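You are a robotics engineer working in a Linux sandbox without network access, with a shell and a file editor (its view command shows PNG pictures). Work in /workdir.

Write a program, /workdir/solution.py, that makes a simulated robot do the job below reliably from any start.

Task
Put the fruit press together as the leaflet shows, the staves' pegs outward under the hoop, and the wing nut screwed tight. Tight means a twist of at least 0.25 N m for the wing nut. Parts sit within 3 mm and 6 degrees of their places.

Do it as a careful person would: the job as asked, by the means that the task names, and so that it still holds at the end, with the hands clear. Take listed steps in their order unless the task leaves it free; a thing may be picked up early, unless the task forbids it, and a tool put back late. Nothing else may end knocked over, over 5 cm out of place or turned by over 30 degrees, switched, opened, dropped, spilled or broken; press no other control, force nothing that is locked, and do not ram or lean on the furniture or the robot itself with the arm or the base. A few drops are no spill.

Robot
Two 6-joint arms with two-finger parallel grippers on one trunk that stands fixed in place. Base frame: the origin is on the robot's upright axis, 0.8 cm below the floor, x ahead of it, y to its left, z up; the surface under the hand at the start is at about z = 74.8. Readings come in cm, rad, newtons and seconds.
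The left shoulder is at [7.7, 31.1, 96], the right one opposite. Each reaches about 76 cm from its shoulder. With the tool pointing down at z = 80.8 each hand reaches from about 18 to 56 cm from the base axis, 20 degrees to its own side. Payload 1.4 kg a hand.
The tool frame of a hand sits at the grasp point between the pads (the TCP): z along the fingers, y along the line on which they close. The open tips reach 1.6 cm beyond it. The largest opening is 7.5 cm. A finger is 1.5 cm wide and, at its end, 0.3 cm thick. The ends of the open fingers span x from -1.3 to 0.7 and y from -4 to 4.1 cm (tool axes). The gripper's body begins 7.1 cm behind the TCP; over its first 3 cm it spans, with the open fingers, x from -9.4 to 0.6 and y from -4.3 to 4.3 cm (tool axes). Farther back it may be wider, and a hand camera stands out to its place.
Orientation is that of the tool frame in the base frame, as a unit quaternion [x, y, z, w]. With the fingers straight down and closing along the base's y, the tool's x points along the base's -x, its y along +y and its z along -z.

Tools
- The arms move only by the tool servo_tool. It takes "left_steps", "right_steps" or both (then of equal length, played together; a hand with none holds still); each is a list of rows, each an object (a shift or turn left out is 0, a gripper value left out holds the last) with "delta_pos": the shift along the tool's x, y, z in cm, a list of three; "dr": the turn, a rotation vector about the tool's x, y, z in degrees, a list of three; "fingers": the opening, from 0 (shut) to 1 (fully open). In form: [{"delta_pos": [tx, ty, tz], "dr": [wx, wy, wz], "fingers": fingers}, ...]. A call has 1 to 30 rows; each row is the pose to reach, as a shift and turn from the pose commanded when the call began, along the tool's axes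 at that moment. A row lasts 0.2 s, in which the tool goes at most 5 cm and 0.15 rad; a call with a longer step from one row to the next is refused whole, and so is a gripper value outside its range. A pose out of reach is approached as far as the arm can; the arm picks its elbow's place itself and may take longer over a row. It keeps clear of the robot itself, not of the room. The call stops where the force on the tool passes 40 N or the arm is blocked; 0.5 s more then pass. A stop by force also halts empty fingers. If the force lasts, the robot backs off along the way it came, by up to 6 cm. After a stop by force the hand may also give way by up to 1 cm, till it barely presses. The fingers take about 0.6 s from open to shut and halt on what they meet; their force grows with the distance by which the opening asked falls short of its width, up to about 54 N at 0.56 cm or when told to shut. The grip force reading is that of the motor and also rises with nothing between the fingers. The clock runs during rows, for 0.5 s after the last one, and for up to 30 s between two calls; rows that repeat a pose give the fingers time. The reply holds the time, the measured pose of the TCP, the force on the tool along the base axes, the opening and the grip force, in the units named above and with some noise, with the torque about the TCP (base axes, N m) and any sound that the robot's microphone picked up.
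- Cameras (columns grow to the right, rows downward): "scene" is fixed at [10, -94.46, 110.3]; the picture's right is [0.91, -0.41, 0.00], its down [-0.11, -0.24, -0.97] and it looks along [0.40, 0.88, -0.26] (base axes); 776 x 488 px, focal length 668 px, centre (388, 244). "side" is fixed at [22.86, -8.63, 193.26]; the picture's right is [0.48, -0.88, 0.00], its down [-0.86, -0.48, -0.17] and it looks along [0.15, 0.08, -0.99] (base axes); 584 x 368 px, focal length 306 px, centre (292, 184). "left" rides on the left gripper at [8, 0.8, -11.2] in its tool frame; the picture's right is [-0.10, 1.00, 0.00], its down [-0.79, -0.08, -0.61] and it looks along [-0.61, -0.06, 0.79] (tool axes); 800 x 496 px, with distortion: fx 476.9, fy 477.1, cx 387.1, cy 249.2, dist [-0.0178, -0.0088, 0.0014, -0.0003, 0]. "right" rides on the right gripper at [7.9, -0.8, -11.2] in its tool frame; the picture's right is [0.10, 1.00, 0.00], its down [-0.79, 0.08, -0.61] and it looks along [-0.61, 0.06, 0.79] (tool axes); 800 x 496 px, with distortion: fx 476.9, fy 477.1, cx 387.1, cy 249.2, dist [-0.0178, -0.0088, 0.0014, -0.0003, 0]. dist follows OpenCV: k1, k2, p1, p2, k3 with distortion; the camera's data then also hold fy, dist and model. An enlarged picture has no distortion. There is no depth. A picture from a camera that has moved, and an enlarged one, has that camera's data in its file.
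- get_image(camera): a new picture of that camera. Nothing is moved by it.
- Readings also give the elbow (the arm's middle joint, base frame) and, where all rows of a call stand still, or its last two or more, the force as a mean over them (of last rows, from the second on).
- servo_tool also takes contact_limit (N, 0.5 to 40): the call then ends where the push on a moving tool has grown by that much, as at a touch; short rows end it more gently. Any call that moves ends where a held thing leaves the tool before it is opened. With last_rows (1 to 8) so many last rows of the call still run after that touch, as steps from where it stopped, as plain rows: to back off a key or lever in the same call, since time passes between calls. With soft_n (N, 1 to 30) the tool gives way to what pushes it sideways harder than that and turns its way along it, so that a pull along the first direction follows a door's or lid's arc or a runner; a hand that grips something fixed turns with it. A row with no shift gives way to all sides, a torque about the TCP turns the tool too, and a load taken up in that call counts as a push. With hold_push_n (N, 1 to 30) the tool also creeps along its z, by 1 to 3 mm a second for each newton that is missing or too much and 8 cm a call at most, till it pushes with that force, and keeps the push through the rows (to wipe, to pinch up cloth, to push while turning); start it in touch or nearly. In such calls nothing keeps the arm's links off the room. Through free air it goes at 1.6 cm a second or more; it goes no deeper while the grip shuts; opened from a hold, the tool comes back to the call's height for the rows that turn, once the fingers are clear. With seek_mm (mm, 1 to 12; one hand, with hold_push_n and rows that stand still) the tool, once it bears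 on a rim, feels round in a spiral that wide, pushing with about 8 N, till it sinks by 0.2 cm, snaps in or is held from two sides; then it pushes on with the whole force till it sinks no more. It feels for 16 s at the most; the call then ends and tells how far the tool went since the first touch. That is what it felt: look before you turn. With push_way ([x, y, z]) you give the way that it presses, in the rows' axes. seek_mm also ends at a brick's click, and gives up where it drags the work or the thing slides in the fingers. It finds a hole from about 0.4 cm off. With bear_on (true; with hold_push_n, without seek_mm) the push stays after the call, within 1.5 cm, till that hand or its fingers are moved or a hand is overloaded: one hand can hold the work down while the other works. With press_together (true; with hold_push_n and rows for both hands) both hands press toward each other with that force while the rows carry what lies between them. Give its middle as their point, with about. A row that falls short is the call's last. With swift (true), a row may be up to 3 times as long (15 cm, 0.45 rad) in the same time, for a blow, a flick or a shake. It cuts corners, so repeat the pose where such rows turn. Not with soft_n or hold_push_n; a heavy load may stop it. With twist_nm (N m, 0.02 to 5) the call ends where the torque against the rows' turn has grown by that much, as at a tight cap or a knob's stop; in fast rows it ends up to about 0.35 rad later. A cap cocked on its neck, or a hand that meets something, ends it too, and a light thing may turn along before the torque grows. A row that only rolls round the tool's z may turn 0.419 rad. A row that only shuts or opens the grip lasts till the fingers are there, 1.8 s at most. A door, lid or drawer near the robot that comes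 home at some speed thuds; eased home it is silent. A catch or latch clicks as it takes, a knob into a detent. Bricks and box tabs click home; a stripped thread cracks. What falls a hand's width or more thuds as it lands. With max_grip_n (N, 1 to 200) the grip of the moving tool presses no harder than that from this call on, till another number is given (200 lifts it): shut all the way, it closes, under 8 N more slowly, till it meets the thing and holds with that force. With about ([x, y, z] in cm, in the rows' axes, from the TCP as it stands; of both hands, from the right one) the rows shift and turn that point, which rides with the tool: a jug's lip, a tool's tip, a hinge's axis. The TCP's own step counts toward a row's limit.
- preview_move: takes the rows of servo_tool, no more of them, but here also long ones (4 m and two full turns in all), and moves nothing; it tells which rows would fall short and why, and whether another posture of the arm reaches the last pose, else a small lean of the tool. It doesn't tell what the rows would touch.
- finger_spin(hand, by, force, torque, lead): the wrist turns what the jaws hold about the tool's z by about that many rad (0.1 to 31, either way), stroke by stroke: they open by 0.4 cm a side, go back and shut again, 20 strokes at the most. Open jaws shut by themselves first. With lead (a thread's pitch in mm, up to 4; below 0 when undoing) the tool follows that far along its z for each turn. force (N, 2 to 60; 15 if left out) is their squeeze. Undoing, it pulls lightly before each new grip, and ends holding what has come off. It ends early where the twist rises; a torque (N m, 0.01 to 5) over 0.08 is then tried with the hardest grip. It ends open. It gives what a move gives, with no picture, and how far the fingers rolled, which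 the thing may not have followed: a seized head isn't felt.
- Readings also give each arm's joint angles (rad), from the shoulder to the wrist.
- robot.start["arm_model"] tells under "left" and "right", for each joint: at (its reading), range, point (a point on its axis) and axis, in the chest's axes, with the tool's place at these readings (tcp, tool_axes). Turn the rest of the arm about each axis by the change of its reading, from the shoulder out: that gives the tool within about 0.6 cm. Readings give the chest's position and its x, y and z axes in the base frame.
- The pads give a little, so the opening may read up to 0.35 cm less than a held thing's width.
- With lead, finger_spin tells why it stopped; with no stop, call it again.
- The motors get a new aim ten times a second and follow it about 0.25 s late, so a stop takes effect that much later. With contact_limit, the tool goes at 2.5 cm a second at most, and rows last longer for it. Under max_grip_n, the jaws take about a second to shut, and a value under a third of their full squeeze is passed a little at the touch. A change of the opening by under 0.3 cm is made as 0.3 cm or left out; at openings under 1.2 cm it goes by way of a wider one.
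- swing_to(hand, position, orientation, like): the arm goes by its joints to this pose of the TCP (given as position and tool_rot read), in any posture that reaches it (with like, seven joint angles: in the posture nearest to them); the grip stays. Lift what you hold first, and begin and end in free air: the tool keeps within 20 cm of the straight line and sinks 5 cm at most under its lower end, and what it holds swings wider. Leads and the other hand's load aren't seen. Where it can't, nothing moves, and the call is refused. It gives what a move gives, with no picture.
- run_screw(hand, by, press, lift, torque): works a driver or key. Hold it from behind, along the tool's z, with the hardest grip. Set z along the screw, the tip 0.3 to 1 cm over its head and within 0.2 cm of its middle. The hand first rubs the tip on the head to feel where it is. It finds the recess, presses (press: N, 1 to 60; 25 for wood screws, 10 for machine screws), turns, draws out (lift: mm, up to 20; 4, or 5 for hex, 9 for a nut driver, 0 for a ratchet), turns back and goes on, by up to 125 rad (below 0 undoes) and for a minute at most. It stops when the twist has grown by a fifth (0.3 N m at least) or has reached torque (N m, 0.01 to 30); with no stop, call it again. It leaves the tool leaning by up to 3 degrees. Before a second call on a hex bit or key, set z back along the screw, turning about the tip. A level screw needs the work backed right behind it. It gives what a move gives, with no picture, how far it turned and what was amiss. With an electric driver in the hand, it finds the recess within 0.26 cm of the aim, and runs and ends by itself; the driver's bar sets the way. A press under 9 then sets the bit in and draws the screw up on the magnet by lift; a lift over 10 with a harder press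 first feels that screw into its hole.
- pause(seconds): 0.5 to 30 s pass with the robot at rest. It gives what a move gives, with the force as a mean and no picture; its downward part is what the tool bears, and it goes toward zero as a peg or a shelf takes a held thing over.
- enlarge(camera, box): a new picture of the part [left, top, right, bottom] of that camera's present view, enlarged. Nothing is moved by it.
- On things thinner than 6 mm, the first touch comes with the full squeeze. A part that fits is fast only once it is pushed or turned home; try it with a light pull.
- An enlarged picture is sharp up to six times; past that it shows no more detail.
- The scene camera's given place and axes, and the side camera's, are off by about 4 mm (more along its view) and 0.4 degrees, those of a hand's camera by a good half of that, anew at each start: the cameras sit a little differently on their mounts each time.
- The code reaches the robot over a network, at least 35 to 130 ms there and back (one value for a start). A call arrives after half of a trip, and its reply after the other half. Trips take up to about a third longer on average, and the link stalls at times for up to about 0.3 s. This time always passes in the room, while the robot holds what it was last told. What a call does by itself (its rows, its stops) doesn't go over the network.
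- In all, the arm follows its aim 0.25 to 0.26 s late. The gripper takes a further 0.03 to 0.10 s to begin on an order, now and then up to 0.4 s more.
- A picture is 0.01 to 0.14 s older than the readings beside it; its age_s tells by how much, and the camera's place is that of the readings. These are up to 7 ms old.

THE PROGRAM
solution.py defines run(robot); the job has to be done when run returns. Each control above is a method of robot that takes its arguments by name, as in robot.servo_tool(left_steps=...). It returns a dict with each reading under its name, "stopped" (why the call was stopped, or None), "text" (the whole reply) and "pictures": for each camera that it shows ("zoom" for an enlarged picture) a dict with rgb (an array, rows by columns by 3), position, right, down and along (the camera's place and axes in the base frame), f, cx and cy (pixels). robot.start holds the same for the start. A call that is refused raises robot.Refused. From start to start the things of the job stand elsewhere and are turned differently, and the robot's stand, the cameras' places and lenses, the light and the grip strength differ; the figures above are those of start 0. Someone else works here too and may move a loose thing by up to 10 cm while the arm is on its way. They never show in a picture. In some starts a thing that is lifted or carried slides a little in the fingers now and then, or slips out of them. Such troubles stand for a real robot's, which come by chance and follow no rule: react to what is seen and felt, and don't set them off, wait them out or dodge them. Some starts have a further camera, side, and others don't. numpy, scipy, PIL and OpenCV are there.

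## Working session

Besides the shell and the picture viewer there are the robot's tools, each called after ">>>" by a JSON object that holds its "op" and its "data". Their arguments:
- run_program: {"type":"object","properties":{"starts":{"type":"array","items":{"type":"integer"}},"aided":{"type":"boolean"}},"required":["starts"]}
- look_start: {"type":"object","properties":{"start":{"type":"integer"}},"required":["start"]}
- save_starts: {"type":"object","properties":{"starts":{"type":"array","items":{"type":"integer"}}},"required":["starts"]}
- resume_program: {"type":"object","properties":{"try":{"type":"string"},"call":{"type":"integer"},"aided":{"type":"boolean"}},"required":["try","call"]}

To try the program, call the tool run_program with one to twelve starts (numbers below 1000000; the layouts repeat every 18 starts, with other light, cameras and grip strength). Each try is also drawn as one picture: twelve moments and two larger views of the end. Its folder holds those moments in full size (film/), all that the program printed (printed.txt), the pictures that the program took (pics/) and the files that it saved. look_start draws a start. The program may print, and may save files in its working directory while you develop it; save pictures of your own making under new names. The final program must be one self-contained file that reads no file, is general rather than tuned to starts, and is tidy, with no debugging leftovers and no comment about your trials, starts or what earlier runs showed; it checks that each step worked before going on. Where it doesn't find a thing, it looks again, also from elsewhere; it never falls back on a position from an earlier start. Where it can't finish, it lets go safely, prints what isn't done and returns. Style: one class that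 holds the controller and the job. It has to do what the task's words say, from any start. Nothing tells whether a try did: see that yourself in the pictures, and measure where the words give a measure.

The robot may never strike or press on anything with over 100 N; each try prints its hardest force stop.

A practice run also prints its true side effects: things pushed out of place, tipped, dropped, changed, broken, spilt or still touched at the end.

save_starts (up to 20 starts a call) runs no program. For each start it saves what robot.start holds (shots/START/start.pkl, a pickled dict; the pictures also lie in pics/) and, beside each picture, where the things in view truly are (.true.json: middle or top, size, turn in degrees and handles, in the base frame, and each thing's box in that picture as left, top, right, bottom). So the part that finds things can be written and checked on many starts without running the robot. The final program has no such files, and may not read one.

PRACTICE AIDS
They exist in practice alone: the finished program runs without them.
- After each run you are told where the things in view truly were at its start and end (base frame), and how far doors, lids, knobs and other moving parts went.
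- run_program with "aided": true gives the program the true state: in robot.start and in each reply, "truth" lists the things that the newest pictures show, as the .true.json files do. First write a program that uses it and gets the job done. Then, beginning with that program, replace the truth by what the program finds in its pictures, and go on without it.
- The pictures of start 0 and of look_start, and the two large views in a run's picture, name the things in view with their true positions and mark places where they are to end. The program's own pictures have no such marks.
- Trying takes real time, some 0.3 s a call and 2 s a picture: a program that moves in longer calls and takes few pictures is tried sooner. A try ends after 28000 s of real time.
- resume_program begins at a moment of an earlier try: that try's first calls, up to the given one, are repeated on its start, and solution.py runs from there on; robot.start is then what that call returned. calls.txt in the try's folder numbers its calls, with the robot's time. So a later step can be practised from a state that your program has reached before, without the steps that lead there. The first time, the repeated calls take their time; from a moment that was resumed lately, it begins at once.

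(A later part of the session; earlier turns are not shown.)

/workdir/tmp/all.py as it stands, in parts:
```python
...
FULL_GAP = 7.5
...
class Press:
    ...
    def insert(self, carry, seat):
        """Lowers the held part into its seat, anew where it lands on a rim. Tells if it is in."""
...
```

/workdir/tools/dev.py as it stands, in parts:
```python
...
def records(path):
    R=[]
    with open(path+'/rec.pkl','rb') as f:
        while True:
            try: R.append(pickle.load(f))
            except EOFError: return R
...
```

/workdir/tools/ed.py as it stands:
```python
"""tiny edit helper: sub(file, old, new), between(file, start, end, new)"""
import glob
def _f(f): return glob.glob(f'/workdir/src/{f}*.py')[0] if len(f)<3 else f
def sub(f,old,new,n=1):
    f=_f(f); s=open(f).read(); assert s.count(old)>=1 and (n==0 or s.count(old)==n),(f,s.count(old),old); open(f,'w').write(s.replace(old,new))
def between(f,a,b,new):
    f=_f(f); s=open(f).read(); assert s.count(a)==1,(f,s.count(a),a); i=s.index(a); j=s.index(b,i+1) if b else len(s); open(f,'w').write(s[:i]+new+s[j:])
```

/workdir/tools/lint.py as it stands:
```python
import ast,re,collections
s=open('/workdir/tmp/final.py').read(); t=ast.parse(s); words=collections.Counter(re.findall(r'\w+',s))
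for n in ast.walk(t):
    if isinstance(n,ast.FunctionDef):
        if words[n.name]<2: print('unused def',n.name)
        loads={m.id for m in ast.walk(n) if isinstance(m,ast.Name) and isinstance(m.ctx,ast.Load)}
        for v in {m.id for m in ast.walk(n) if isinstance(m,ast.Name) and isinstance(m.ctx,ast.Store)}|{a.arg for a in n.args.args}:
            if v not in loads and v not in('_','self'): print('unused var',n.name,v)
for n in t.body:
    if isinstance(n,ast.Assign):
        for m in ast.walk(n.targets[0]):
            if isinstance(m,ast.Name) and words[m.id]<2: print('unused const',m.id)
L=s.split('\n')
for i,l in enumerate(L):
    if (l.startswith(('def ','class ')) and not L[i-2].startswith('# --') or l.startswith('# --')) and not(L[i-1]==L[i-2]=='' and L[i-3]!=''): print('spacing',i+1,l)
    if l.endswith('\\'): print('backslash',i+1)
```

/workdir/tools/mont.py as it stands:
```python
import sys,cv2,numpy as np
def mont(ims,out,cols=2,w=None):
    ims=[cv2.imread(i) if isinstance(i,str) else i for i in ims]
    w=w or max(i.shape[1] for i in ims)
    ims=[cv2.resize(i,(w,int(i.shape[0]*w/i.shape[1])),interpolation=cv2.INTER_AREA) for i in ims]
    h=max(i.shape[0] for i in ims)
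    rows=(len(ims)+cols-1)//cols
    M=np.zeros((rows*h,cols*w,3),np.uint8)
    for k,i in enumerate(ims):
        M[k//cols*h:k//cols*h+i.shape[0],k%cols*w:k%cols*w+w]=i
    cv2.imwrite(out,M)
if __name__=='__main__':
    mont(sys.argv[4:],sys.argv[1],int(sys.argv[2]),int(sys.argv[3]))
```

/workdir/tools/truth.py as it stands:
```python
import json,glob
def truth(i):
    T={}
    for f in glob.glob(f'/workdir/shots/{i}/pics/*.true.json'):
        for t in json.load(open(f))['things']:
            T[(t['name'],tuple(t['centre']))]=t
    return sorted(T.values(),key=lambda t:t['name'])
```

```bash
cd /workdir && ls && wc -l src/* && grep -n "def " src/k_job.py
```

```text
build
exp
lg
old
pics
py
res
runs
shots
solution.py
src
start0
tmp
tools
virt_all
virt_rand
   116 src/a_head.py
    95 src/b_mesh.py
   168 src/c_parts.py
   372 src/d_vision.py
   350 src/e_arm.py
   224 src/f_state.py
   216 src/g_motion.py
   274 src/h_find.py
   110 src/i_plan.py
   377 src/j_hands.py
   361 src/k_job.py
     3 src/z_run.py
  2666 total
4:    def sits(self, thing, seat, lenience=1):
9:    def unseated(self, seats, lenience=1):
13:    def in_pan(self, thing):
16:    def site_of(self, seat, pan):
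24:    def deliver(self, parts, goals):
37:    def clear_away(self, thing, frames):
45:    def stand_up(self, thing):
55:    def free_up(self, thing, goals):
75:    def mend_hoop(self):
93:    def mend_block(self):
104:    def press_down(self, hoop):
114:    def install(self, seats):
125:    def build_up(self):
149:    def seat_costs(self, seat, pans, earlier):
166:    def hemmed_in(self, pan):
168:        def has_way(arm, seat):
175:    def best_shift(self):
200:    def drag(self, carry, place):
229:    def draw_pan_near(self):
252:    def on_spindle(self, nut, angles=(0,), rise=0.0):
259:    def twist(self, arm):
263:    def stroke(self, arm, angle, pace):
272:    def next_stroke(self, nut):
286:    def tighten(self, arm):
300:    def screw_nut(self):
330:    def let_go(self):
340:    def work(self):
```

```bash
cd /workdir && cat exp/r8.py; cat tmp/u8.py; cat res; cat build; ls runs/083_start322 runs/083_start322/st
```

```text
def resumed(P):
    note=P.note; last={}
    def tr():
        T={}
        for cam in P.cameras:
            if cam in('left','right') and length((P.cameras[cam].pose-P.pan.pose)[:2,3])>14: continue
            r=P.robot.get_image(camera=cam)['truth']
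            pass
            for t in (r if isinstance(r,list) else sum([v for v in r.values() if isinstance(v,list)],[])):
                n=t.get('name','')
                if any(k in n for k in('disc','block','pan','nut')): T[n[:4]+str([v for k,v in t.items() if k in('centre','middle','turn','turn_deg','yaw_deg','yaw','turned')]).replace(' ','')]=1
        return ' '.join(sorted(T))
    def n(*a,level=1):
        note(*a,level=level)
        if a[0]=='nut' and 10<a[1][2]<14.82: print(P.robot.n,a[1][[2,5]],tr())
    P.note=n
    P.screw_nut()
    P.keep('tight'); nut=P.of_kind(NUT)[0]
    for a in (0,-2,-4,3,-1,1.5):
        c=P.next_stroke(nut); c.grip=turn(a*DEG)@c.grip
        if not P.take(c): print('no take'); continue
        t0,j=P.twist(c.arm),c.arm.joints[5]; r=P.stroke(c.arm,.45,.35); t1=P.twist(c.arm); st=bool(P.reply['stopped']); n0=P.robot.n
        print(a,'pre',t0,'free',r,'stopped',st,t1,'tight',P.tighten(c.arm),P.robot.n-n0,P.twist(c.arm),'turned',round((c.arm.joints[5]-j)/DEG,1),c.arm.gap)
        P.loosen(P.pan,SHIFT/5); P.release(c,P.pan)
    print(tr())
from dev import *
import re
R=records('runs/082_start322')
for i in list(range(1036-677,1039-677))+list(range(1056-677,1063-677)):
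    n,k,r=R[i]; print(i+677,len(k['right_steps']),r['right_moment'],r['right_contact_force'],r['right_joint angles'][5],r['right_width'],r['stopped'],[round(s['dr'][2],1) for s in k['right_steps'][:6]])
out=[]
for f in sorted(glob.glob('runs/0[4-7]*/log.txt')):
    L=[l for l in open(f) if re.search(r'\] +(nut|stroke|tighten) ',l)]
    N=[i for i,l in enumerate(L) if '] nut' in l]
    if len(N)<3 or 'True' not in L[N[-1]]: continue
    a=[float(re.findall(r'-?\d+\.\d*',L[i].split('nut')[1])[5]) for i in N[-2:]]
    s=L[N[-2]+1]; mz=float(re.findall(r'(-?\d+\.\d+)\] [\d.]+$',s.strip())[0])
    mx=float(re.findall(r'(-?\d+\.\d+)\] [\d.]+$',L[N[-1]-1].strip())[0])
    out.append((round((a[0]-a[1]+10)%360-10),mz,N[-1]-N[-2]-2,mx))
print(len(out)); print(sorted(out))
#!/bin/bash
# res folder n [exp]  |  res  (normal)
if [ -z "$1" ]; then : > /workdir/tmp/resume.txt; /workdir/build; else echo "RESUME $1 $2" > /workdir/tmp/resume.txt; /workdir/build ${3:-exp/r1.py}; fi
#!/usr/bin/env python3
"""build [final | exp/file.py]"""
import sys,glob
s=''.join(open(f).read() for f in sorted(glob.glob('/workdir/src/*.py')))
if sys.argv[1:]==['final']: s=''.join(l for l in s.splitlines(True) if not l.rstrip().endswith('# DEV'))
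else: s+=open('/workdir/tools/devtail.py').read()+''.join(open(f).read() for f in sys.argv[1:])
compile(s,'solution.py','exec'); open('/workdir/solution.py','w').write(s); print(s.count('\n'),'lines')
runs/083_start322:
calls.txt
dbg
film
film.png
log.txt
pics
printed.txt
rec.pkl
solution.py
st
trace.pkl

runs/083_start322/st:
889.pkl
```

```bash
cd /workdir && sed -n 245,361p src/k_job.py; cat src/g_motion.py
```

```text
                self.note("drag", carry.text, level=0)  # DEV
                self.drag(carry, pan.pose[:3, 3] + shift + 0.5 * unit(shift))
                shift = None
        raise Stuck("the pan can't be drawn within reach")

    # ------------------------------------------------------------ the wing nut

    def on_spindle(self, nut, angles=(0,), rise=0.0):
        """The nut's poses set straight on the spindle, screwed on by angles and then raised."""
        local = inverse(self.pan.pose) @ nut.pose
        return np.array([self.pan.pose @ turn(heading(local[:, 0]) - angle)
                         @ pose(UP * (local[2, 3] - PITCH * angle / (2 * np.pi) + rise))
                         for angle in angles])

    def twist(self, arm):
        """The torque against a hand that screws, with the wrist's friction in it."""
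        return self.reply[arm.name + "_moment"][2]

    def stroke(self, arm, angle, pace):
        """Screws the held nut on, with a light push. Tells whether it ran freely."""
        if self.twist(arm) > 0.25:
            return False
        frames = self.on_spindle(arm.load, np.linspace(0, angle, 14)[1:], -0.2)
        done = self.bring(arm, frames, pace=pace, free=False, twist_nm=0.38)
        self.note("  stroke", round(angle, 2), (difference(inverse(self.pan.pose) @ arm.load.pose, np.eye(4)) * [1, 1, 1, 57, 57, 57]).round(2), "J6 %.2f" % arm.joints[5], self.reply[arm.name + "_contact_force"], self.reply[arm.name + "_moment"], arm.gap)  # DEV
        return done and self.twist(arm) < 0.3

    def next_stroke(self, nut):
        """The grip from above, well clear of the disc, that can turn the nut farthest."""
        angles, options = np.linspace(0, 3.5, 36), []
        from_above = np.flatnonzero(NUT.grips.tools[:, 2, 2] < -0.99)
        for arm, k in itertools.product(self.arms, from_above):
            grip = raised(NUT.grips.tools[k], 0.4)
            tools = np.array([self.on_spindle(nut, angles, rise) for rise in (0, HOVER)]) @ grip
            free = slack(arm.chain, self.postures(arm, tools)).min(0) > 0.04
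            angle = min(angles[1] * np.cumprod(free).sum() - 0.3, np.pi)
            options.append(SimpleNamespace(
                arm=arm, thing=nut, twin=np.eye(4), grip=grip, gap=NUT.grips.gaps[k], angle=angle,
                cost=3 * NUT.grips.costs[k] + 0.02 * apart(arm.pose, nut.pose)[0] - angle))
        return min(options, key=lambda option: option.cost)

    def tighten(self, arm):
        """Twists the held nut on in small steps. Tells whether it has taken the full twist."""
        axis, first = pose(arm.load.local[:3, 3]), arm.pose
        for _ in range(25):
            tool = forward(arm.chain, arm.command) @ axis @ turn(0.02) @ inverse(axis)
            command = backward(arm.chain, tool)
            at_end = apart(arm.pose, first)[1] > 0.2 or slack(arm.chain, command[None]) < 0.01
            if at_end or not self.play(arm, np.tile(command, (3, 1))):
                break
            self.note("  tighten", arm.joints[5].round(3), (arm.command - arm.joints)[5].round(3), self.reply[arm.name + "_contact_force"], self.reply[arm.name + "_moment"], arm.gap)  # DEV
            if self.twist(arm) > NUT_TWIST:
                return True
        return False

    def screw_nut(self):
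        """Sets the nut on the spindle, runs it down by half turns and tightens it."""
        nut, pan, twists, tight = self.of_kind(NUT)[0], self.pan, 0, False
        for _ in range(60):
            self.find_lost()
            x, y, height = (inverse(pan.pose) @ nut.pose)[:3, 3]
            self.note("nut", (difference(inverse(pan.pose) @ nut.pose, np.eye(4)) * [1, 1, 1, 57, 57, 57]).round(2), tight, level=int(not tight))  # DEV
            if tight and np.hypot(x, y) < 0.5 and height < NUT_HOME + 0.2:
                return
            twists, tight = twists + tight, False
            if twists > 3:
                break
            if np.hypot(x, y) > 0.5 or height > NUT_SEATS[0].local[2, 3] + 0.4:
                carry = self.deliver([nut], [self.site_of(seat, pan.pose) for seat in NUT_SEATS])
                if not carry or not self.insert(carry, NUT_SEATS[carry.goal]):
                    continue
                self.stroke(carry.arm, FIRST_STROKE, 0.5)
            else:
                carry = self.next_stroke(nut)
                if not self.take(carry):
                    nut.lost = False
                    continue
                if not self.stroke(carry.arm, carry.angle, 1 if height > NUT_HOME + 0.2 else 0.35):
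                    tight = self.tighten(carry.arm)
            self.loosen(pan, SHIFT / 5)
            self.release(carry, pan)
        raise Stuck("the wing nut isn't screwed home")

    # ------------------------------------------------------------ the whole job

    def let_go(self):
        """Puts down what the hands hold and takes them out of the way."""
        for arm in sorted(self.arms, key=lambda arm: not arm.load):
            try:
                if arm.load:
                    self.put_aside(arm)
                self.park(arm)
            except (Stuck, self.robot.Refused) as trouble:
                print(f"The {arm.name} hand isn't clear: {trouble}")

    def work(self):
        """Does the job. Where it gets stuck, it looks afresh for the parts and goes on."""
        stages = [self.survey, self.draw_pan_near, self.build_up, self.screw_nut]
        for _ in range(3):
            try:
                while stages:
                    stages[0]()
                    self.keep("after " + stages[0].__name__)  # DEV
                    del stages[0]
            except (Stuck, self.robot.Refused) as trouble:
                self.keep("stuck")  # DEV
                print(f"Held up: {trouble}.")
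            self.let_go()
            undone = [parts for parts in map(self.unseated, LEAFLET_STEPS) if parts]
            if not stages or any(arm.load for arm in self.arms):
                break
            for part in (undone + [self.of_kind(NUT)])[0]:
                part.lost = True
        names = [parts[0].kind.name for parts in undone] + [NUT.name] * bool(stages)
        print(f"Not done: {', '.join(names)}." if names else "The press is put together and tight.")
        self.keep("end")  # DEV

    # ------------------------------------------------------------ moving

    def postures(self, arm, tools):
        """The joint readings at which the tool truly has these poses."""
        joints = backward(arm.chain, inverse(arm.base.pose) @ tools)
        return joints - self.bend(arm, joints - arm.offsets.local)

    def tools(self, arm, joints):
        return arm.base.pose @ forward(arm.chain, joints + self.bend(arm, joints))

    def bodies(self, arm, joints):
        """An arm's hand and links as they stand in a posture."""
        moves = arm.base.pose @ link_moves(arm.chain, joints + self.bend(arm, joints))
        links = [altered(link, pose=moves[link.link] @ link.local) for link in arm.links]
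        return [altered(arm, pose=moves[5] @ arm.chain.tool), *links]

    def clearance(self, arm, joints, gap, obstacles, carried=None):
        """For each posture, the room around the arm and what it carries (points in tool axes)."""
        middles, radii = arm_balls(arm.chain, joints + self.bend(arm, joints), gap, carried)
        middles = apply(arm.base.pose, middles)
        distances = np.minimum(middles - self.space[0], self.space[1] - middles).min(-1)
        low, high = middles.min((0, 1)), middles.max((0, 1))
        for thing in obstacles:
            origin, reach = thing.pose[:3, 3], thing.kind.size + 4
            if length(np.clip(origin, low, high) - origin) < reach + 4:
                near = length(middles - origin) < reach + radii
                if near.any():
                    distances[near] = np.minimum(distances[near], distance_to(
                        thing.kind.blocks, apply(inverse(thing.pose), middles[near])))
        return (distances - radii).min(1)

    def room(self, arm, joints, gap=None):
        """The clearance of an arm with its load at these postures."""
        carried = apply(arm.load.local, arm.load.kind.outline) if arm.load else None
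        obstacles = self.scenery(arm, arm.load)
        if self.pan.lost:
            obstacles += [self.pan, *self.laden(PAN).riders]
        return self.clearance(arm, joints, gap or arm.gap, obstacles, carried)

    def play(self, arm, commands, gap=None, **options):
        """Sends joint commands as rows. Tells whether the arm did them all."""
        for first in range(0, len(commands), 20):
            chunk = commands[first:first + 20]
            steps = inverse(forward(arm.chain, arm.command)) @ forward(arm.chain, chunk)
            rows = [{"delta_pos": step[:3, 3].tolist(), "dr": (rotvec(step[:3, :3]) / DEG).tolist()}
                    for step in steps]
            if gap is not None:
                rows[0]["fingers"] = float(np.clip(gap / FULL_GAP, 0, 1))
            self.read(self.robot.servo_tool(**{arm.name + "_steps": rows}, **options))
            arm.command = chunk[-1]
            self.trace(arm, chunk)  # DEV
            if self.reply["stopped"] or "out of reach" in self.reply["text"]:
                self.note("STOPPED", self.reply["stopped"], [l for l in self.reply["text"].splitlines() if "reach" in l], arm.joints.round(2), level=0)  # DEV
                for each in self.arms:
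                    each.command, each.in_step = each.joints, False
                return False
        return True

    def sag(self, arm, joints):
        """What the command has to add so that the arm bears its load and exerts its force."""
        torques = np.zeros_like(joints) + 0.01 * arm.force @ jacobian(arm.chain, arm.joints)[:3]
        if arm.load:
            weight = 5, arm.load.kind.mass, apply(arm.chain.tool, arm.load.local[:3, 3])
            torques -= weight_torques(arm.chain, joints, [weight])
        return torques / STIFFNESS

    def follow(self, arm, path, pace=1.0, rest=2, free=True, **options):
        """Goes through postures, with each joint's command ahead by its friction.

        The friction is learnt from where moves through free air end.
        """
        path = np.vstack([arm.joints, path])
        fine = along(path, np.linspace(0, len(path) - 1, 24 * len(path)))
        sag = self.sag(arm, fine)
        leads = [np.clip(arm.command - arm.joints - sag[0], *arm.friction)]
        for step in np.diff(fine, axis=0):
            leads.append(np.clip(leads[-1] + 15 * step, *arm.friction))
        commands = np.vstack([arm.command, fine + sag + leads])
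        commands = np.clip(commands, *(arm.chain.limits + (0.005, -0.005)).T)
        done = self.play(arm, paced(arm.chain, commands, pace, rest), **options)
        if done and free and rest:
            short = np.clip(fine[-1] - arm.joints, -0.01, 0.01)
            arm.friction += 0.2 * (leads[-1] == arm.friction) * short
            arm.in_step &= np.abs(fine[-1] - arm.joints).max() < 0.04
        self.note("   follow", arm.name, ((arm.joints - fine[-1]) * 1000).round(0), (leads[-1] * 1000).round(0), (arm.pose - self.tools(arm, fine[-1]))[:3, 3].round(2), level=3)  # DEV
        return done

    def line(self, arm, *tools):
        """The postures along straight lines from where the tool is through these poses."""
        return self.postures(arm, straight([arm.pose, *tools]))

    def get_in_step(self, arm):
        """After a stop the commanded pose isn't known; a swing in free air sets it anew."""
        if not arm.in_step:
            joints = arm.joints + self.sag(arm, arm.joints)
            self.note('swing', arm.name)  # DEV
            target = self.chest @ forward(arm.chain, joints)
            try:
                self.read(self.robot.swing_to(
                    hand=arm.name, position=target[:3, 3].tolist(),
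                    orientation=Rotation.from_matrix(target[:3, :3]).as_quat().tolist(),
                    like=self.reply[arm.name + "_joint angles"]))
            except self.robot.Refused as error:
                self.note("swing refused", error)  # DEV
                return
            arm.command, arm.in_step = joints, not self.reply["stopped"]

    def route(self, arm, goal, gap):
        """A short path to a posture and a gap of the jaws that keeps well clear of all, or None."""
        def room_along(joints):
            return np.hstack([self.room(arm, half.reshape(-1, 6), jaws).reshape(len(half), -1)
                              for half, jaws in zip(np.split(joints, 2, 1), (arm.gap, gap))])

        ends = np.array([arm.joints, goal])
        low, high = (arm.chain.limits + (0.05, -0.05)).T
        low = np.maximum(low, (-9, -9, 0.6, -9, 0, -9))
        rooms, places = room_along(ends[None])[0], forward(arm.chain, ends)
        lifts = [backward(arm.chain, np.array([raised(place, h) for h in (0, 4, 8, 13, 20)]))
                 for place in places]
        vias = np.array(list(itertools.product(*lifts)))
        shares = np.sin(np.linspace(0.1, np.pi / 2 - 0.1, 32)) ** 2
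        for noise in (None, 0, 0.25, 0.2, 0.12, 0.3, 0.12, 0.06):
            if noise:
                vias = noise * self.chance.normal(size=(30, 2, 6)) * self.chance.random((30, 2, 1))
                vias += best[1:3]
                vias[0] = best[1:3]
            paths = np.array([[ends[0], *np.clip(pair, low, high), goal]
                              for pair in (vias[:1] if noise is None else vias)])
            joints = np.array([part_way(arm.chain, path, shares) for path in paths])
            room, tools = room_along(joints), forward(arm.chain, joints)
            distance, angle = apart(tools[:, :, None], places)
            wanted = np.minimum((0.8 * rooms + 0.15 * (distance + 10 * angle)).min(2), 3)
            lack = np.maximum(wanted - room, -12 * slack(arm.chain, joints)).max(1, initial=0)
            choice = np.argmin(row_counts(tools).sum(1) + 15 * lack + 30 * lack ** 2)
            best = paths[choice]
            if lack[choice] < (0.01 if noise is None else 0.3):
                break
        self.note("   route", noise, lack[choice].round(2), room[choice].min().round(2), rooms.round(1), level=3)  # DEV
        needed = min(rooms[0], max(rooms[1], -0.5), 1.1) - 0.3
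        return best[1:] if room[choice].min() > needed else None

    def travel(self, arm, goal, **options):
        """Goes to a posture through free air. Tells whether the arm has got there."""
        self.get_in_step(arm)
        path = self.route(arm, goal, options.get("gap"))
        done = path is not None and self.follow(arm, path, **options)
        return done and (arm.in_step or apart(arm.pose, self.tools(arm, goal))[0] < 2)

    def approach(self, arm, goal, **options):
        """Travels to a posture, after the other arm has got out of the way."""
        self.park(self.other(arm), self.bodies(arm, goal))
        return self.travel(arm, goal, **options)

    def draw_near(self, arm, goal, least_gap):
        """Approaches with the jaws as far out of the camera's view as there is room."""
        def room(gap):
            return min(self.clearance(arm, goal[None], gap, self.scenery(*self.arms))[0], 0.6)

        return self.approach(arm, goal, gap=max(np.linspace(FULL_GAP, least_gap, 4), key=room))

    def set_gap(self, arm, gap, rows=3, **options):
        return self.play(arm, np.tile(arm.command, (rows, 1)), gap, **options)

    def relax(self, arm):
        """Takes the strain off an arm, so that it doesn't spring when it lets go."""
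        self.play(arm, paced(arm.chain, np.array([arm.command, arm.joints]), 0.5, 0))
        self.loosen(arm.play, arm.play.local)

    def foot(self, arm):
        """The point at the table's level about which an arm swings."""
        return apply(arm.base.pose, arm.chain.points[0]) * (1, 1, 0)

    def nearer_arm(self, frame):
        return min(self.arms, key=lambda arm: length(frame[:3, 3] - self.foot(arm)))

    def other(self, arm):
        return self.arms[arm is self.arms[0]]

    def viewpoints(self, arm, point, distances, slants=(0.2, 0.45, 0.7, 0.95)):
        """Postures in which the hand's camera sees a point past the fingers, and their costs."""
        tools = np.array([pose(point) @ turn(azimuth) @ turn(np.pi - slant, X) @ pose(-UP * far)
                          for azimuth in circle(16) for slant in slants for far in distances])
        tools = (tools[:, None] @ np.array([turn(roll) for roll in circle(16)])
                 @ turn(-0.27, X) @ inverse(arm.camera.local)).reshape(-1, 4, 4)
        joints = self.postures(arm, tools)
        good = (slack(arm.chain, joints) > 0.08) & (tools[:, 2, 3] > 19) & (tools[:, 0, 3] > 24)
        good &= (joints[:, 1] > -0.9) & (joints[:, 2] < 2.5) & (tools[:, 1, 3] * -arm.side < 58)
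        return joints[good], 3 * (1 + tools[good, 2, 2]) + 0.04 * length(tools[good, :3, 3] - point)

    def go_to_best(self, arm, joints, costs, **options):
        """Travels to the cheapest of some postures that has room."""
        joints = joints[np.argsort(costs)[:120]]
        return len(joints) and any(self.travel(arm, goal, **options)
                                   for goal in joints[self.room(arm, joints) > 3][:3])

    def park(self, arm, keep_off=()):
        """Takes an arm aside and up, with its camera on the pan unless it must go farther out."""
        home = pose((30, -44 * arm.side, 34)) @ turn(2.4, Y)
        joints, _ = self.viewpoints(arm, apply(self.pan.pose, 8 * UP), (45, 53, 61, 69),
                                    (0.5, 0.75, 0.95, 1.1))
        costs = np.r_[apart(self.tools(arm, joints), home)[0] + 4 * np.abs(joints[:, 5]), 45]
        joints = np.vstack([joints, self.postures(arm, home)])
        joints, costs = np.vstack([joints, joints - 0.5 * np.eye(6)[0]]), np.r_[costs, costs + 30]
        costs += 15 * np.maximum(6.5 - self.clearance(arm, joints, arm.gap, keep_off), 0)
        if length(joints[costs < costs.min() + 5] - arm.joints).min() > 0.1:
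            self.go_to_best(arm, joints, costs, rest=0)

    def look(self, arm, point, earlier=(), distance=33):
        """A view of a point by a hand's camera, from another posture than the earlier ones."""
        joints, costs = self.viewpoints(arm, point, (distance, distance + 6, distance + 12))
        costs += 0.6 * length(joints - arm.joints)
        for posture in earlier:
            costs += 3 * np.exp(-length(joints - posture) ** 2)
        self.go_to_best(arm, joints, costs, gap=None if arm.load else FULL_GAP)
        return self.picture(arm.name)
```

```bash
cd /workdir && cat runs/083_start322/printed.txt | tail -20; cat > tmp/u9.py <<'E'
from dev import *
R=records('runs/083_start322')
for i,(n,k,r) in enumerate(R):
    if i+677>=860 and n=='servo_tool':
        for h in('left','right'):
            s=k.get(h+'_steps')
            if s and r[h+'_width']<2.5:
                print(i+677,h,len(s),{a:b for a,b in k.items() if 'steps' not in a},r[h+'_moment'][2],r[h+'_joint angles'][5],r[h+'_width'],r['stopped'],[round(x['dr'][2],1) for x in s[:6]], r['t'])
E
./py tmp/u9.py
```

```text
resumed [array([-0.01,  0.01,  0.01]), array([-0.03, -0.01,  0.  ])]
863 [14.78 88.28] beec[[38.9,-9.8,80.0],-95.0] beec[[39.2,-6.0,80.0],84.0] dril[[38.9,-7.9,83.8],85.0] iron[[38.9,-7.9,86.2],-17.0] pres[[37.7,-7.8,81.1],-95.0]
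[1448|886|60] nut [  0.04  -0.01  14.7   -0.67   0.43 -82.  ] True
886 [ 14.7 -82. ] beec[[38.9,-9.8,80.0],-95.0] beec[[39.2,-6.0,80.0],84.0] dril[[38.9,-7.9,83.8],85.0] iron[[38.9,-7.9,86.2],-17.0] pres[[37.7,-7.8,81.1],-95.0]
0 pre -0.04 free False stopped True 0.07 tight True 4 0.62 turned 0.8 2.65
-2 pre -0.03 free False stopped True 0.13 tight True 4 0.63 turned 0.4 2.65
-4 pre 0.2 free False stopped False 1.44 tight True 1 1.49 turned 17.9 2.83
3 pre -0.18 free False stopped True 0.0 tight True 5 0.69 turned 3.3 2.65
-1 pre 0.12 free False stopped False 1.43 tight True 1 1.43 turned 19.8 2.81
1.5 pre -0.12 free False stopped True 0.08 tight True 5 0.74 turned 3.0 2.65
beec[[38.3,-9.4,80.0],-102.0] beec[[39.1,-5.6,80.0],77.0] dril[[38.6,-7.5,83.8],77.0] iron[[38.6,-7.5,86.2],-24.0] pres[[37.4,-7.3,81.1],-103.0]
[1579|990|96] END real 820 cpu 27
```

```bash
cd /workdir && cat > tmp/u9.py <<'E'
from dev import *
R=records('runs/083_start322')
print(len(R))
for i,(n,k,r) in enumerate(R):
    if i+677>=840 and n=='servo_tool' and ('twist_nm' in k or (i+1<len(R) and 'twist_nm' in R[i+1][1])):
        for h in('left','right'):
            s=k.get(h+'_steps')
            if s:
                print(i+677,h,len(s),{a:b for a,b in k.items() if 'steps' not in a},r[h+'_moment'][2],r[h+'_joint angles'][-1],r[h+'_width'],r['stopped'],[round(x['dr'][2],1) for x in s[:8]], r['t'])
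E
./py tmp/u9.py; grep -n "def paced" -A16 src/e_arm.py; grep -n "def bring" -A14 src/j_hands.py; grep -n "def take" -A50 src/j_hands.py
```

```text
314
840 right 3 {} 0.01 -1.902 2.65 None [-0.0, -0.0, -0.0] 1365.8
841 right 20 {'twist_nm': 0.38} 0.08 0.569 2.65 None [3.4, 11.3, 19.2, 27.2, 35.1, 43.1, 51.0, 59.0] 1370.3
842 right 7 {'twist_nm': 0.38} 0.08 1.037 2.65 None [7.9, 15.9, 22.5, 26.5, 27.8, 27.8, 27.8] 1372.3
853 right 3 {} 0.03 -1.927 2.65 None [-0.0, -0.0, -0.0] 1388.3
854 right 20 {'twist_nm': 0.38} 0.09 -1.049 2.65 None [0.9, 2.5, 5.2, 8.0, 10.7, 13.5, 16.3, 19.1] 1392.8
855 right 20 {'twist_nm': 0.38} 0.07 -0.164 2.65 None [2.8, 5.6, 8.4, 11.1, 13.9, 16.7, 19.5, 22.3] 1397.4
856 right 20 {'twist_nm': 0.38} 0.1 0.717 2.65 None [2.8, 5.6, 8.4, 11.1, 13.9, 16.7, 19.0, 21.4] 1402.2
857 right 10 {'twist_nm': 0.38} 0.14 1.019 2.65 None [2.8, 5.6, 8.4, 11.1, 13.9, 16.2, 17.6, 18.1] 1404.8
871 right 3 {} 0.07 -1.946 2.65 None [-0.0, -0.0, -0.0] 1420.9
872 right 20 {'twist_nm': 0.38} 0.12 -1.065 2.65 None [1.1, 2.6, 5.3, 8.1, 10.9, 13.7, 16.4, 19.2] 1426.6
873 right 20 {'twist_nm': 0.38} 0.11 -0.178 2.65 None [2.8, 5.6, 8.4, 11.1, 13.9, 16.7, 19.5, 22.3] 1431.2
874 right 20 {'twist_nm': 0.38} 0.25 0.682 2.65 None [2.8, 5.6, 8.4, 11.1, 13.9, 16.7, 19.2, 21.6] 1435.8
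875 right 10 {'twist_nm': 0.38} 0.0 0.892 2.65 stopped in row 6 (right hand): the torque grew by the amount asked; the commanded pose is now the measured one [2.8, 5.6, 8.4, 11.1, 13.9, 16.2, 17.6, 18.1] 1437.9
897 right 3 {} -0.04 0.864 2.65 None [0.0, 0.0, 0.0] 1460.8
898 right 15 {'twist_nm': 0.38} 0.07 0.874 2.65 stopped in row 4 (right hand): the torque grew by the amount asked; the commanded pose is now the measured one [1.0, 1.3, 4.0, 6.7, 9.4, 12.1, 14.8, 17.5] 1462.3
914 right 3 {} -0.03 0.901 2.65 None [-0.0, -0.0, -0.0] 1480.2
915 right 16 {'twist_nm': 0.38} 0.13 0.902 2.65 stopped in row 5 (right hand): the torque grew by the amount asked; the commanded pose is now the measured one [1.1, 1.5, 3.5, 4.8, 7.3, 9.9, 12.6, 15.2] 1481.9
931 right 3 {} 0.2 0.937 2.67 None [0.0, 0.0, 0.0] 1499.8
932 right 15 {'twist_nm': 0.38} 1.44 1.237 2.83 None [-0.3, 0.9, 3.0, 5.7, 8.4, 11.0, 13.7, 16.3] 1503.4
945 right 3 {} -0.18 -1.99 2.67 None [-0.0, -0.0, -0.0] 1524.3
946 right 15 {'twist_nm': 0.38} 0.0 -1.939 2.65 stopped in row 6 (right hand): the torque grew by the amount asked; the commanded pose is now the measured one [1.7, 2.5, 4.8, 7.4, 10.1, 12.8, 15.5, 18.2] 1525.9
962 right 3 {} 0.12 -1.92 2.65 None [0.0, 0.0, 0.0] 1543.5
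963 right 15 {'twist_nm': 0.38} 1.43 -1.595 2.81 None [0.4, 2.0, 3.8, 6.4, 9.0, 11.6, 14.3, 16.9] 1547.1
975 right 3 {} -0.12 -1.805 2.65 None [0.0, 0.0, 0.0] 1567.2
976 right 14 {'twist_nm': 0.38} 0.08 -1.759 2.65 stopped in row 6 (right hand): the torque grew by the amount asked; the commanded pose is now the measured one [1.3, 3.9, 6.7, 9.5, 12.3, 15.1, 17.9, 20.7] 1568.8
191:def paced(chain, commands, pace, rest):
192-    """Rows along commands that speed up to pace, slow down and then rest."""
193-    speeds, rows = [1], row_counts(forward(chain, commands)).sum()
194-    while pace * sum(speeds) < rows or len(speeds) < 2:
195-        ramp = np.arange(1, len(speeds) + 2)
196-        speeds = np.minimum(np.minimum(ramp / 1.5, (ramp[::-1] - 0.5) / 3), 1)
197-    return part_way(chain, commands, np.r_[np.cumsum(speeds) / sum(speeds), np.ones(rest)])
198-
199-
200-# ---------------------------------------------------------------- the job
201-
202-TABLE_HEIGHT = 74.3
203-FRICTION = np.array([0.009, 0.023, 0.015, 0.020, 0.009, 0.014])
204-STIFFNESS = np.array([80, 80, 80, 10, 10, 10])
205-PLAY = np.array([1, 1.5, 2, 3, 3, 3]) * 1e-3
206-FOUND, SURE = 0.5, 0.62
207-HOVER = 4.5
113:    def bring(self, arm, frames, **options):
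114-        """Moves the held part through poses."""
115-        return self.follow(arm, self.line(arm, *(frames @ inverse(arm.load.local))), **options)
116-
117-    def release(self, carry, parent):
118-        """Lets go, draws back and looks how the part stands."""
119-        arm, thing = carry.arm, carry.thing
120-        self.relax(arm)
121-        opening = self.opening(arm, thing, inverse(thing.local), carry.gap)
122-        self.attach(thing, parent, thing.pose, DROP / 2)
123-        arm.load = None
124-        self.set_gap(arm, opening)
125-        self.follow(arm, self.line(arm, drawn_back(arm.pose, HOVER)), pace=0.35)
126-        for part in self.things:
127-            if part.parent is parent is self.pan:
87:    def take(self, carry):
88-        """Takes hold of a part. Tells whether the hand has it."""
89-        arm, thing, tool = carry.arm, carry.thing, self.close_on(carry)
90-        if tool is None:
91-            return False
92-        if abs(arm.gap + 0.1 - carry.gap) > 0.4:
93-            self.set_gap(arm, carry.gap + 1.5)
94-            self.follow(arm, self.line(arm, drawn_back(tool, HOVER)), pace=0.4)
95-            self.note("MISSED", thing.kind.name, level=0)  # DEV
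96-            thing.lost = thing.fumbled > 1 or not self.watch(arm, thing, SHIFT + DROP)
97-            return False
98-        slip = difference(inverse(tool) @ arm.pose, np.eye(4)) * (1, 0, 1, 0, 1, 0)
99-        held = arm.pose @ inverse(carry.grip @ nudged(np.eye(4), slip))
100-        self.attach(thing, arm, held, np.zeros(6))
101-        self.loosen(thing, [0.15, 0.08, 0.15, 0.015, 0.03, 0.02], PAD)
102-        arm.load, thing.fumbled = thing, 0
103-        return True
104-
105-    def holding(self, arm, carry):
106-        """Tells whether the part is still in the jaws; if not, it has to be looked for."""
107-        if arm.load and arm.gap < carry.gap - 0.55:
108-            self.note("SLIPPED", arm.load.kind.name, arm.load.pose[:3, 3].round(1), level=0)  # DEV
109-            self.attach(arm.load, None, arm.load.pose, np.ones(6))
110-            arm.load.lost, arm.load = True, None
111-        return arm.load is not None
112-
113-    def bring(self, arm, frames, **options):
114-        """Moves the held part through poses."""
115-        return self.follow(arm, self.line(arm, *(frames @ inverse(arm.load.local))), **options)
116-
117-    def release(self, carry, parent):
118-        """Lets go, draws back and looks how the part stands."""
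119-        arm, thing = carry.arm, carry.thing
120-        self.relax(arm)
121-        opening = self.opening(arm, thing, inverse(thing.local), carry.gap)
122-        self.attach(thing, parent, thing.pose, DROP / 2)
123-        arm.load = None
124-        self.set_gap(arm, opening)
125-        self.follow(arm, self.line(arm, drawn_back(arm.pose, HOVER)), pace=0.35)
126-        for part in self.things:
127-            if part.parent is parent is self.pan:
128-                self.loosen(part, DROP / (20 if thing.kind is NUT else 5))
129-                part.leeway = min(part.leeway + 0.07, 1.05)
130-        thing.lost = not self.watch(arm, thing, DROP, parent is not None)
131-
132-    def fetch(self, carry):
133-        """Picks a part up and brings it over its site. Tells whether it is there, in the hand."""
134-        arm, thing = carry.arm, carry.thing
135-        if not self.take(carry):
136-            return False
137-        before = thing.local  # DEV
```

```bash
cd /workdir && cat > tmp/u9.py <<'E'
from dev import *
for f in ('runs/082_start322','runs/083_start322'):
  R=records(f)
  for i,(n,k,r) in enumerate(R):
    if i+677>=870 and n=='servo_tool' and 'twist_nm' in k:
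        s=k.get('right_steps')
        if s and (r['stopped'] or r['right_moment'][2]>.5):
            print(i+677,'pre',R[i-1][2]['right_moment'],'post',r['right_moment'][2],bool(r['stopped']),[np.round(x['dr'],2).tolist() for x in s[:3]])
E
./py tmp/u9.py
```

```text
1058 pre [0.42, -0.27, 0.69] post 1.57 False [[0.11, -0.1, -1.47], [0.07, -0.48, -0.09], [-0.52, -1.01, 2.55]]
1059 pre [-0.02, -0.67, 1.57] post 1.35 False [[-0.05, -0.0, 2.78], [-0.1, -0.01, 5.56], [-0.15, -0.01, 8.35]]
1060 pre [-1.01, -0.05, 1.35] post 1.61 False [[-0.04, -0.01, 2.78], [-0.09, -0.01, 5.56], [-0.13, -0.02, 8.35]]
1061 pre [-0.54, -0.08, 1.61] post 1.57 False [[-0.04, -0.0, 2.78], [-0.08, -0.04, 5.56], [-0.12, -0.08, 7.88]]
875 pre [0.33, -0.22, 0.25] post 0.0 True [[-0.02, 0.0, 2.78], [-0.04, 0.01, 5.57], [-0.06, 0.01, 8.35]]
898 pre [-0.25, 0.01, -0.04] post 0.07 True [[-0.16, -0.74, 1.0], [0.22, -2.96, 1.33], [0.29, -3.31, 3.97]]
915 pre [0.04, -0.19, -0.03] post 0.13 True [[0.07, -0.62, 1.13], [1.58, -1.63, 1.53], [1.16, -2.61, 3.52]]
932 pre [-0.03, -0.1, 0.2] post 1.44 False [[0.41, -1.34, -0.31], [-0.7, -2.85, 0.91], [-1.51, -3.54, 3.04]]
946 pre [-0.24, 0.03, -0.18] post 0.0 True [[-0.41, 0.28, 1.68], [-2.31, 1.57, 2.53], [-3.17, 1.64, 4.76]]
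963 pre [0.03, 0.17, 0.12] post 1.43 False [[1.51, 0.43, 0.38], [2.97, 0.65, 2.01], [1.17, 0.03, 3.81]]
976 pre [0.14, -0.02, -0.12] post 0.08 True [[0.63, 0.23, 1.29], [-0.05, 0.57, 3.88], [-0.04, 0.57, 6.67]]
```

```bash
cd /workdir && cat > tmp/e.py <<'E'
from ed import *
sub('g','''                rows[0]["fingers"] = float(np.clip(gap / FULL_GAP, 0, 1))
''','''                rows[0]["fingers"] = float(np.clip(gap / FULL_GAP, 0, 1))
            if "twist_nm" in options:  # A plain roll first shows the stop which turn is meant.
                rows.insert(0, {"dr": [0, 0, 1.5]})
''')
E
./py tmp/e.py; sed -i 's/for a in (0,-2,-4,3,-1,1.5)/for a in (-4,-1,-3,-5,-2,0,-3.5,-1.5)/' exp/r8.py; ./res 072_start322 677 exp/r8.py
```

```text
2769 lines
```

>>> {"op": "resume_program", "data": {"try": "072_start322", "call": 677, "aided": true}}

```text
start 322: the program ran to its end; ended at 1597 s after 345 calls; force stops 0; side effects: none; picture: runs/084_start322/film.png
truly, at the start (base frame, cm): press pan middle [50.6, -6.3, 81.1], turned -85.0 degrees; oak stave middle [33.3, 40.4, 78.6], turned -80.0 degrees; oak stave middle [31.7, 13.9, 78.6], turned 15.0 degrees; oak stave middle [29.9, 22.4, 78.6], turned 115.0 degrees; oak stave middle [34.3, -0.3, 78.6], turned -137.0 degrees; oak stave middle [40.8, 32.4, 79.0], turned -85.0 degrees; oak stave middle [58.5, 8.6, 78.6], turned 106.0 degrees; oak stave middle [44.7, 6.9, 78.6], turned 0.0 degrees; oak stave middle [32.0, 5.8, 78.6], turned -35.0 degrees; steel hoop middle [65.9, 25.5, 74.4], turned 90.0 degrees; half plate middle [37.1, -25.8, 75.5], turned 174.0 degrees; beech block middle [48.1, -22.3, 75.6], turned -152.0 degrees; half plate middle [44.9, -48.8, 75.5], turned 133.0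 degrees; beech block middle [63.8, -33.4, 75.6], turned -178.0 degrees; drilled block middle [44.5, -35.1, 75.4], turned -9.0 degrees; iron disc middle [56.7, -21.6, 74.2], turned 13.0 degrees
truly, at the end (base frame, cm): press pan middle [37.7, -7.8, 81.1], turned -95.0 degrees; oak stave middle [34.9, -3.0, 81.6], turned -140.0 degrees; oak stave middle [43.0, -12.8, 81.6], turned 39.0 degrees; oak stave middle [39.6, -1.5, 81.6], turned 174.0 degrees; oak stave middle [43.9, -3.9, 81.6], turned 130.0 degrees; oak stave middle [32.7, -7.4, 81.6], turned -95.0 degrees; oak stave middle [38.5, -14.2, 81.6], turned -5.0 degrees; oak stave middle [34.2, -11.9, 81.6], turned -50.0 degrees; oak stave middle [45.2, -8.5, 81.6], turned 85.0 degrees; steel hoop middle [39.0, -7.8, 84.6], turned -95.0 degrees; half plate middle [41.6, -8.1, 78.4], turned -95.0 degrees; beech block middle [39.2, -6.0, 80.0], turned 84.0 degrees; half plate middle [36.6, -7.6, 78.4], turned 85.0 degrees; beech block middle [38.9, -9.8, 80.0], turned -95.0 degrees; drilled block middle [38.9, -7.9, 83.8], turned 85.0 degrees; iron disc middle [38.9, -7.9, 86.2], turned -17.0 degrees
resumed [array([-0.01,  0.01,  0.01]), array([-0.03, -0.01,  0.  ])]
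853 [14.78 85.35] beec[[38.9,-9.8,80.0],-95.0] beec[[39.2,-6.0,80.0],84.0] dril[[38.9,-7.9,83.8],85.0] iron[[38.9,-7.9,86.2],-17.0] pres[[37.7,-7.8,81.1],-95.0]
[1434|876|57] nut [  0.03  -0.03  14.7   -0.8    0.39 -83.56] True
876 [ 14.7  -83.56] beec[[38.9,-9.8,80.0],-95.0] beec[[39.2,-6.0,80.0],84.0] dril[[38.9,-7.9,83.8],85.0] iron[[38.9,-7.9,86.2],-17.0] pres[[37.7,-7.8,81.1],-95.0]
-4 pre 0.02 free False stopped True 0.12 tight True 5 0.76 turned 0.5 2.67
-1 pre 0.02 free False stopped True 0.07 tight True 4 0.64 turned 0.6 2.65
-3 pre 0.11 free False stopped True 0.08 tight True 5 0.73 turned 0.9 2.67
-5 pre 0.24 free False stopped True 0.1 tight True 5 0.73 turned 0.8 2.69
-2 pre -0.02 free False stopped True 0.08 tight True 4 0.65 turned 0.6 2.65
0 pre 0.01 free False stopped True 0.04 tight True 4 0.62 turned 0.8 2.65
-3.5 pre 0.11 free False stopped True 0.13 tight True 5 0.72 turned 0.7 2.67
-1.5 pre 0.06 free False stopped True 0.02 tight True 4 0.62 turned 0.6 2.65
beec[[38.9,-9.8,80.0],-95.0] beec[[39.2,-6.0,80.0],84.0] dril[[38.9,-7.9,83.8],85.0] iron[[38.9,-7.9,86.2],-17.0] pres[[37.7,-7.8,81.1],-95.0]
[1596|1022|89] END real 886 cpu 19
```

```bash
cd /workdir && rm -rf old/src_c16a && cp -r src old/src_c16a && ./res && ./build final && cp solution.py tmp/final.py && python3 tools/lint.py; grep -n -E "DEV|self\.note|self\.keep|self\.trace|open\(|truth|pickle" solution.py; grep -n "twist_nm" solution.py; ls runs | tail -4
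```

```text
2744 lines
2611 lines
unused def __init__
1368:            if "twist_nm" in options:  # A plain roll first shows the stop which turn is meant.
2521:        done = self.bring(arm, frames, pace=pace, free=False, twist_nm=0.38)
081_start322
082_start322
083_start322
084_start322
```

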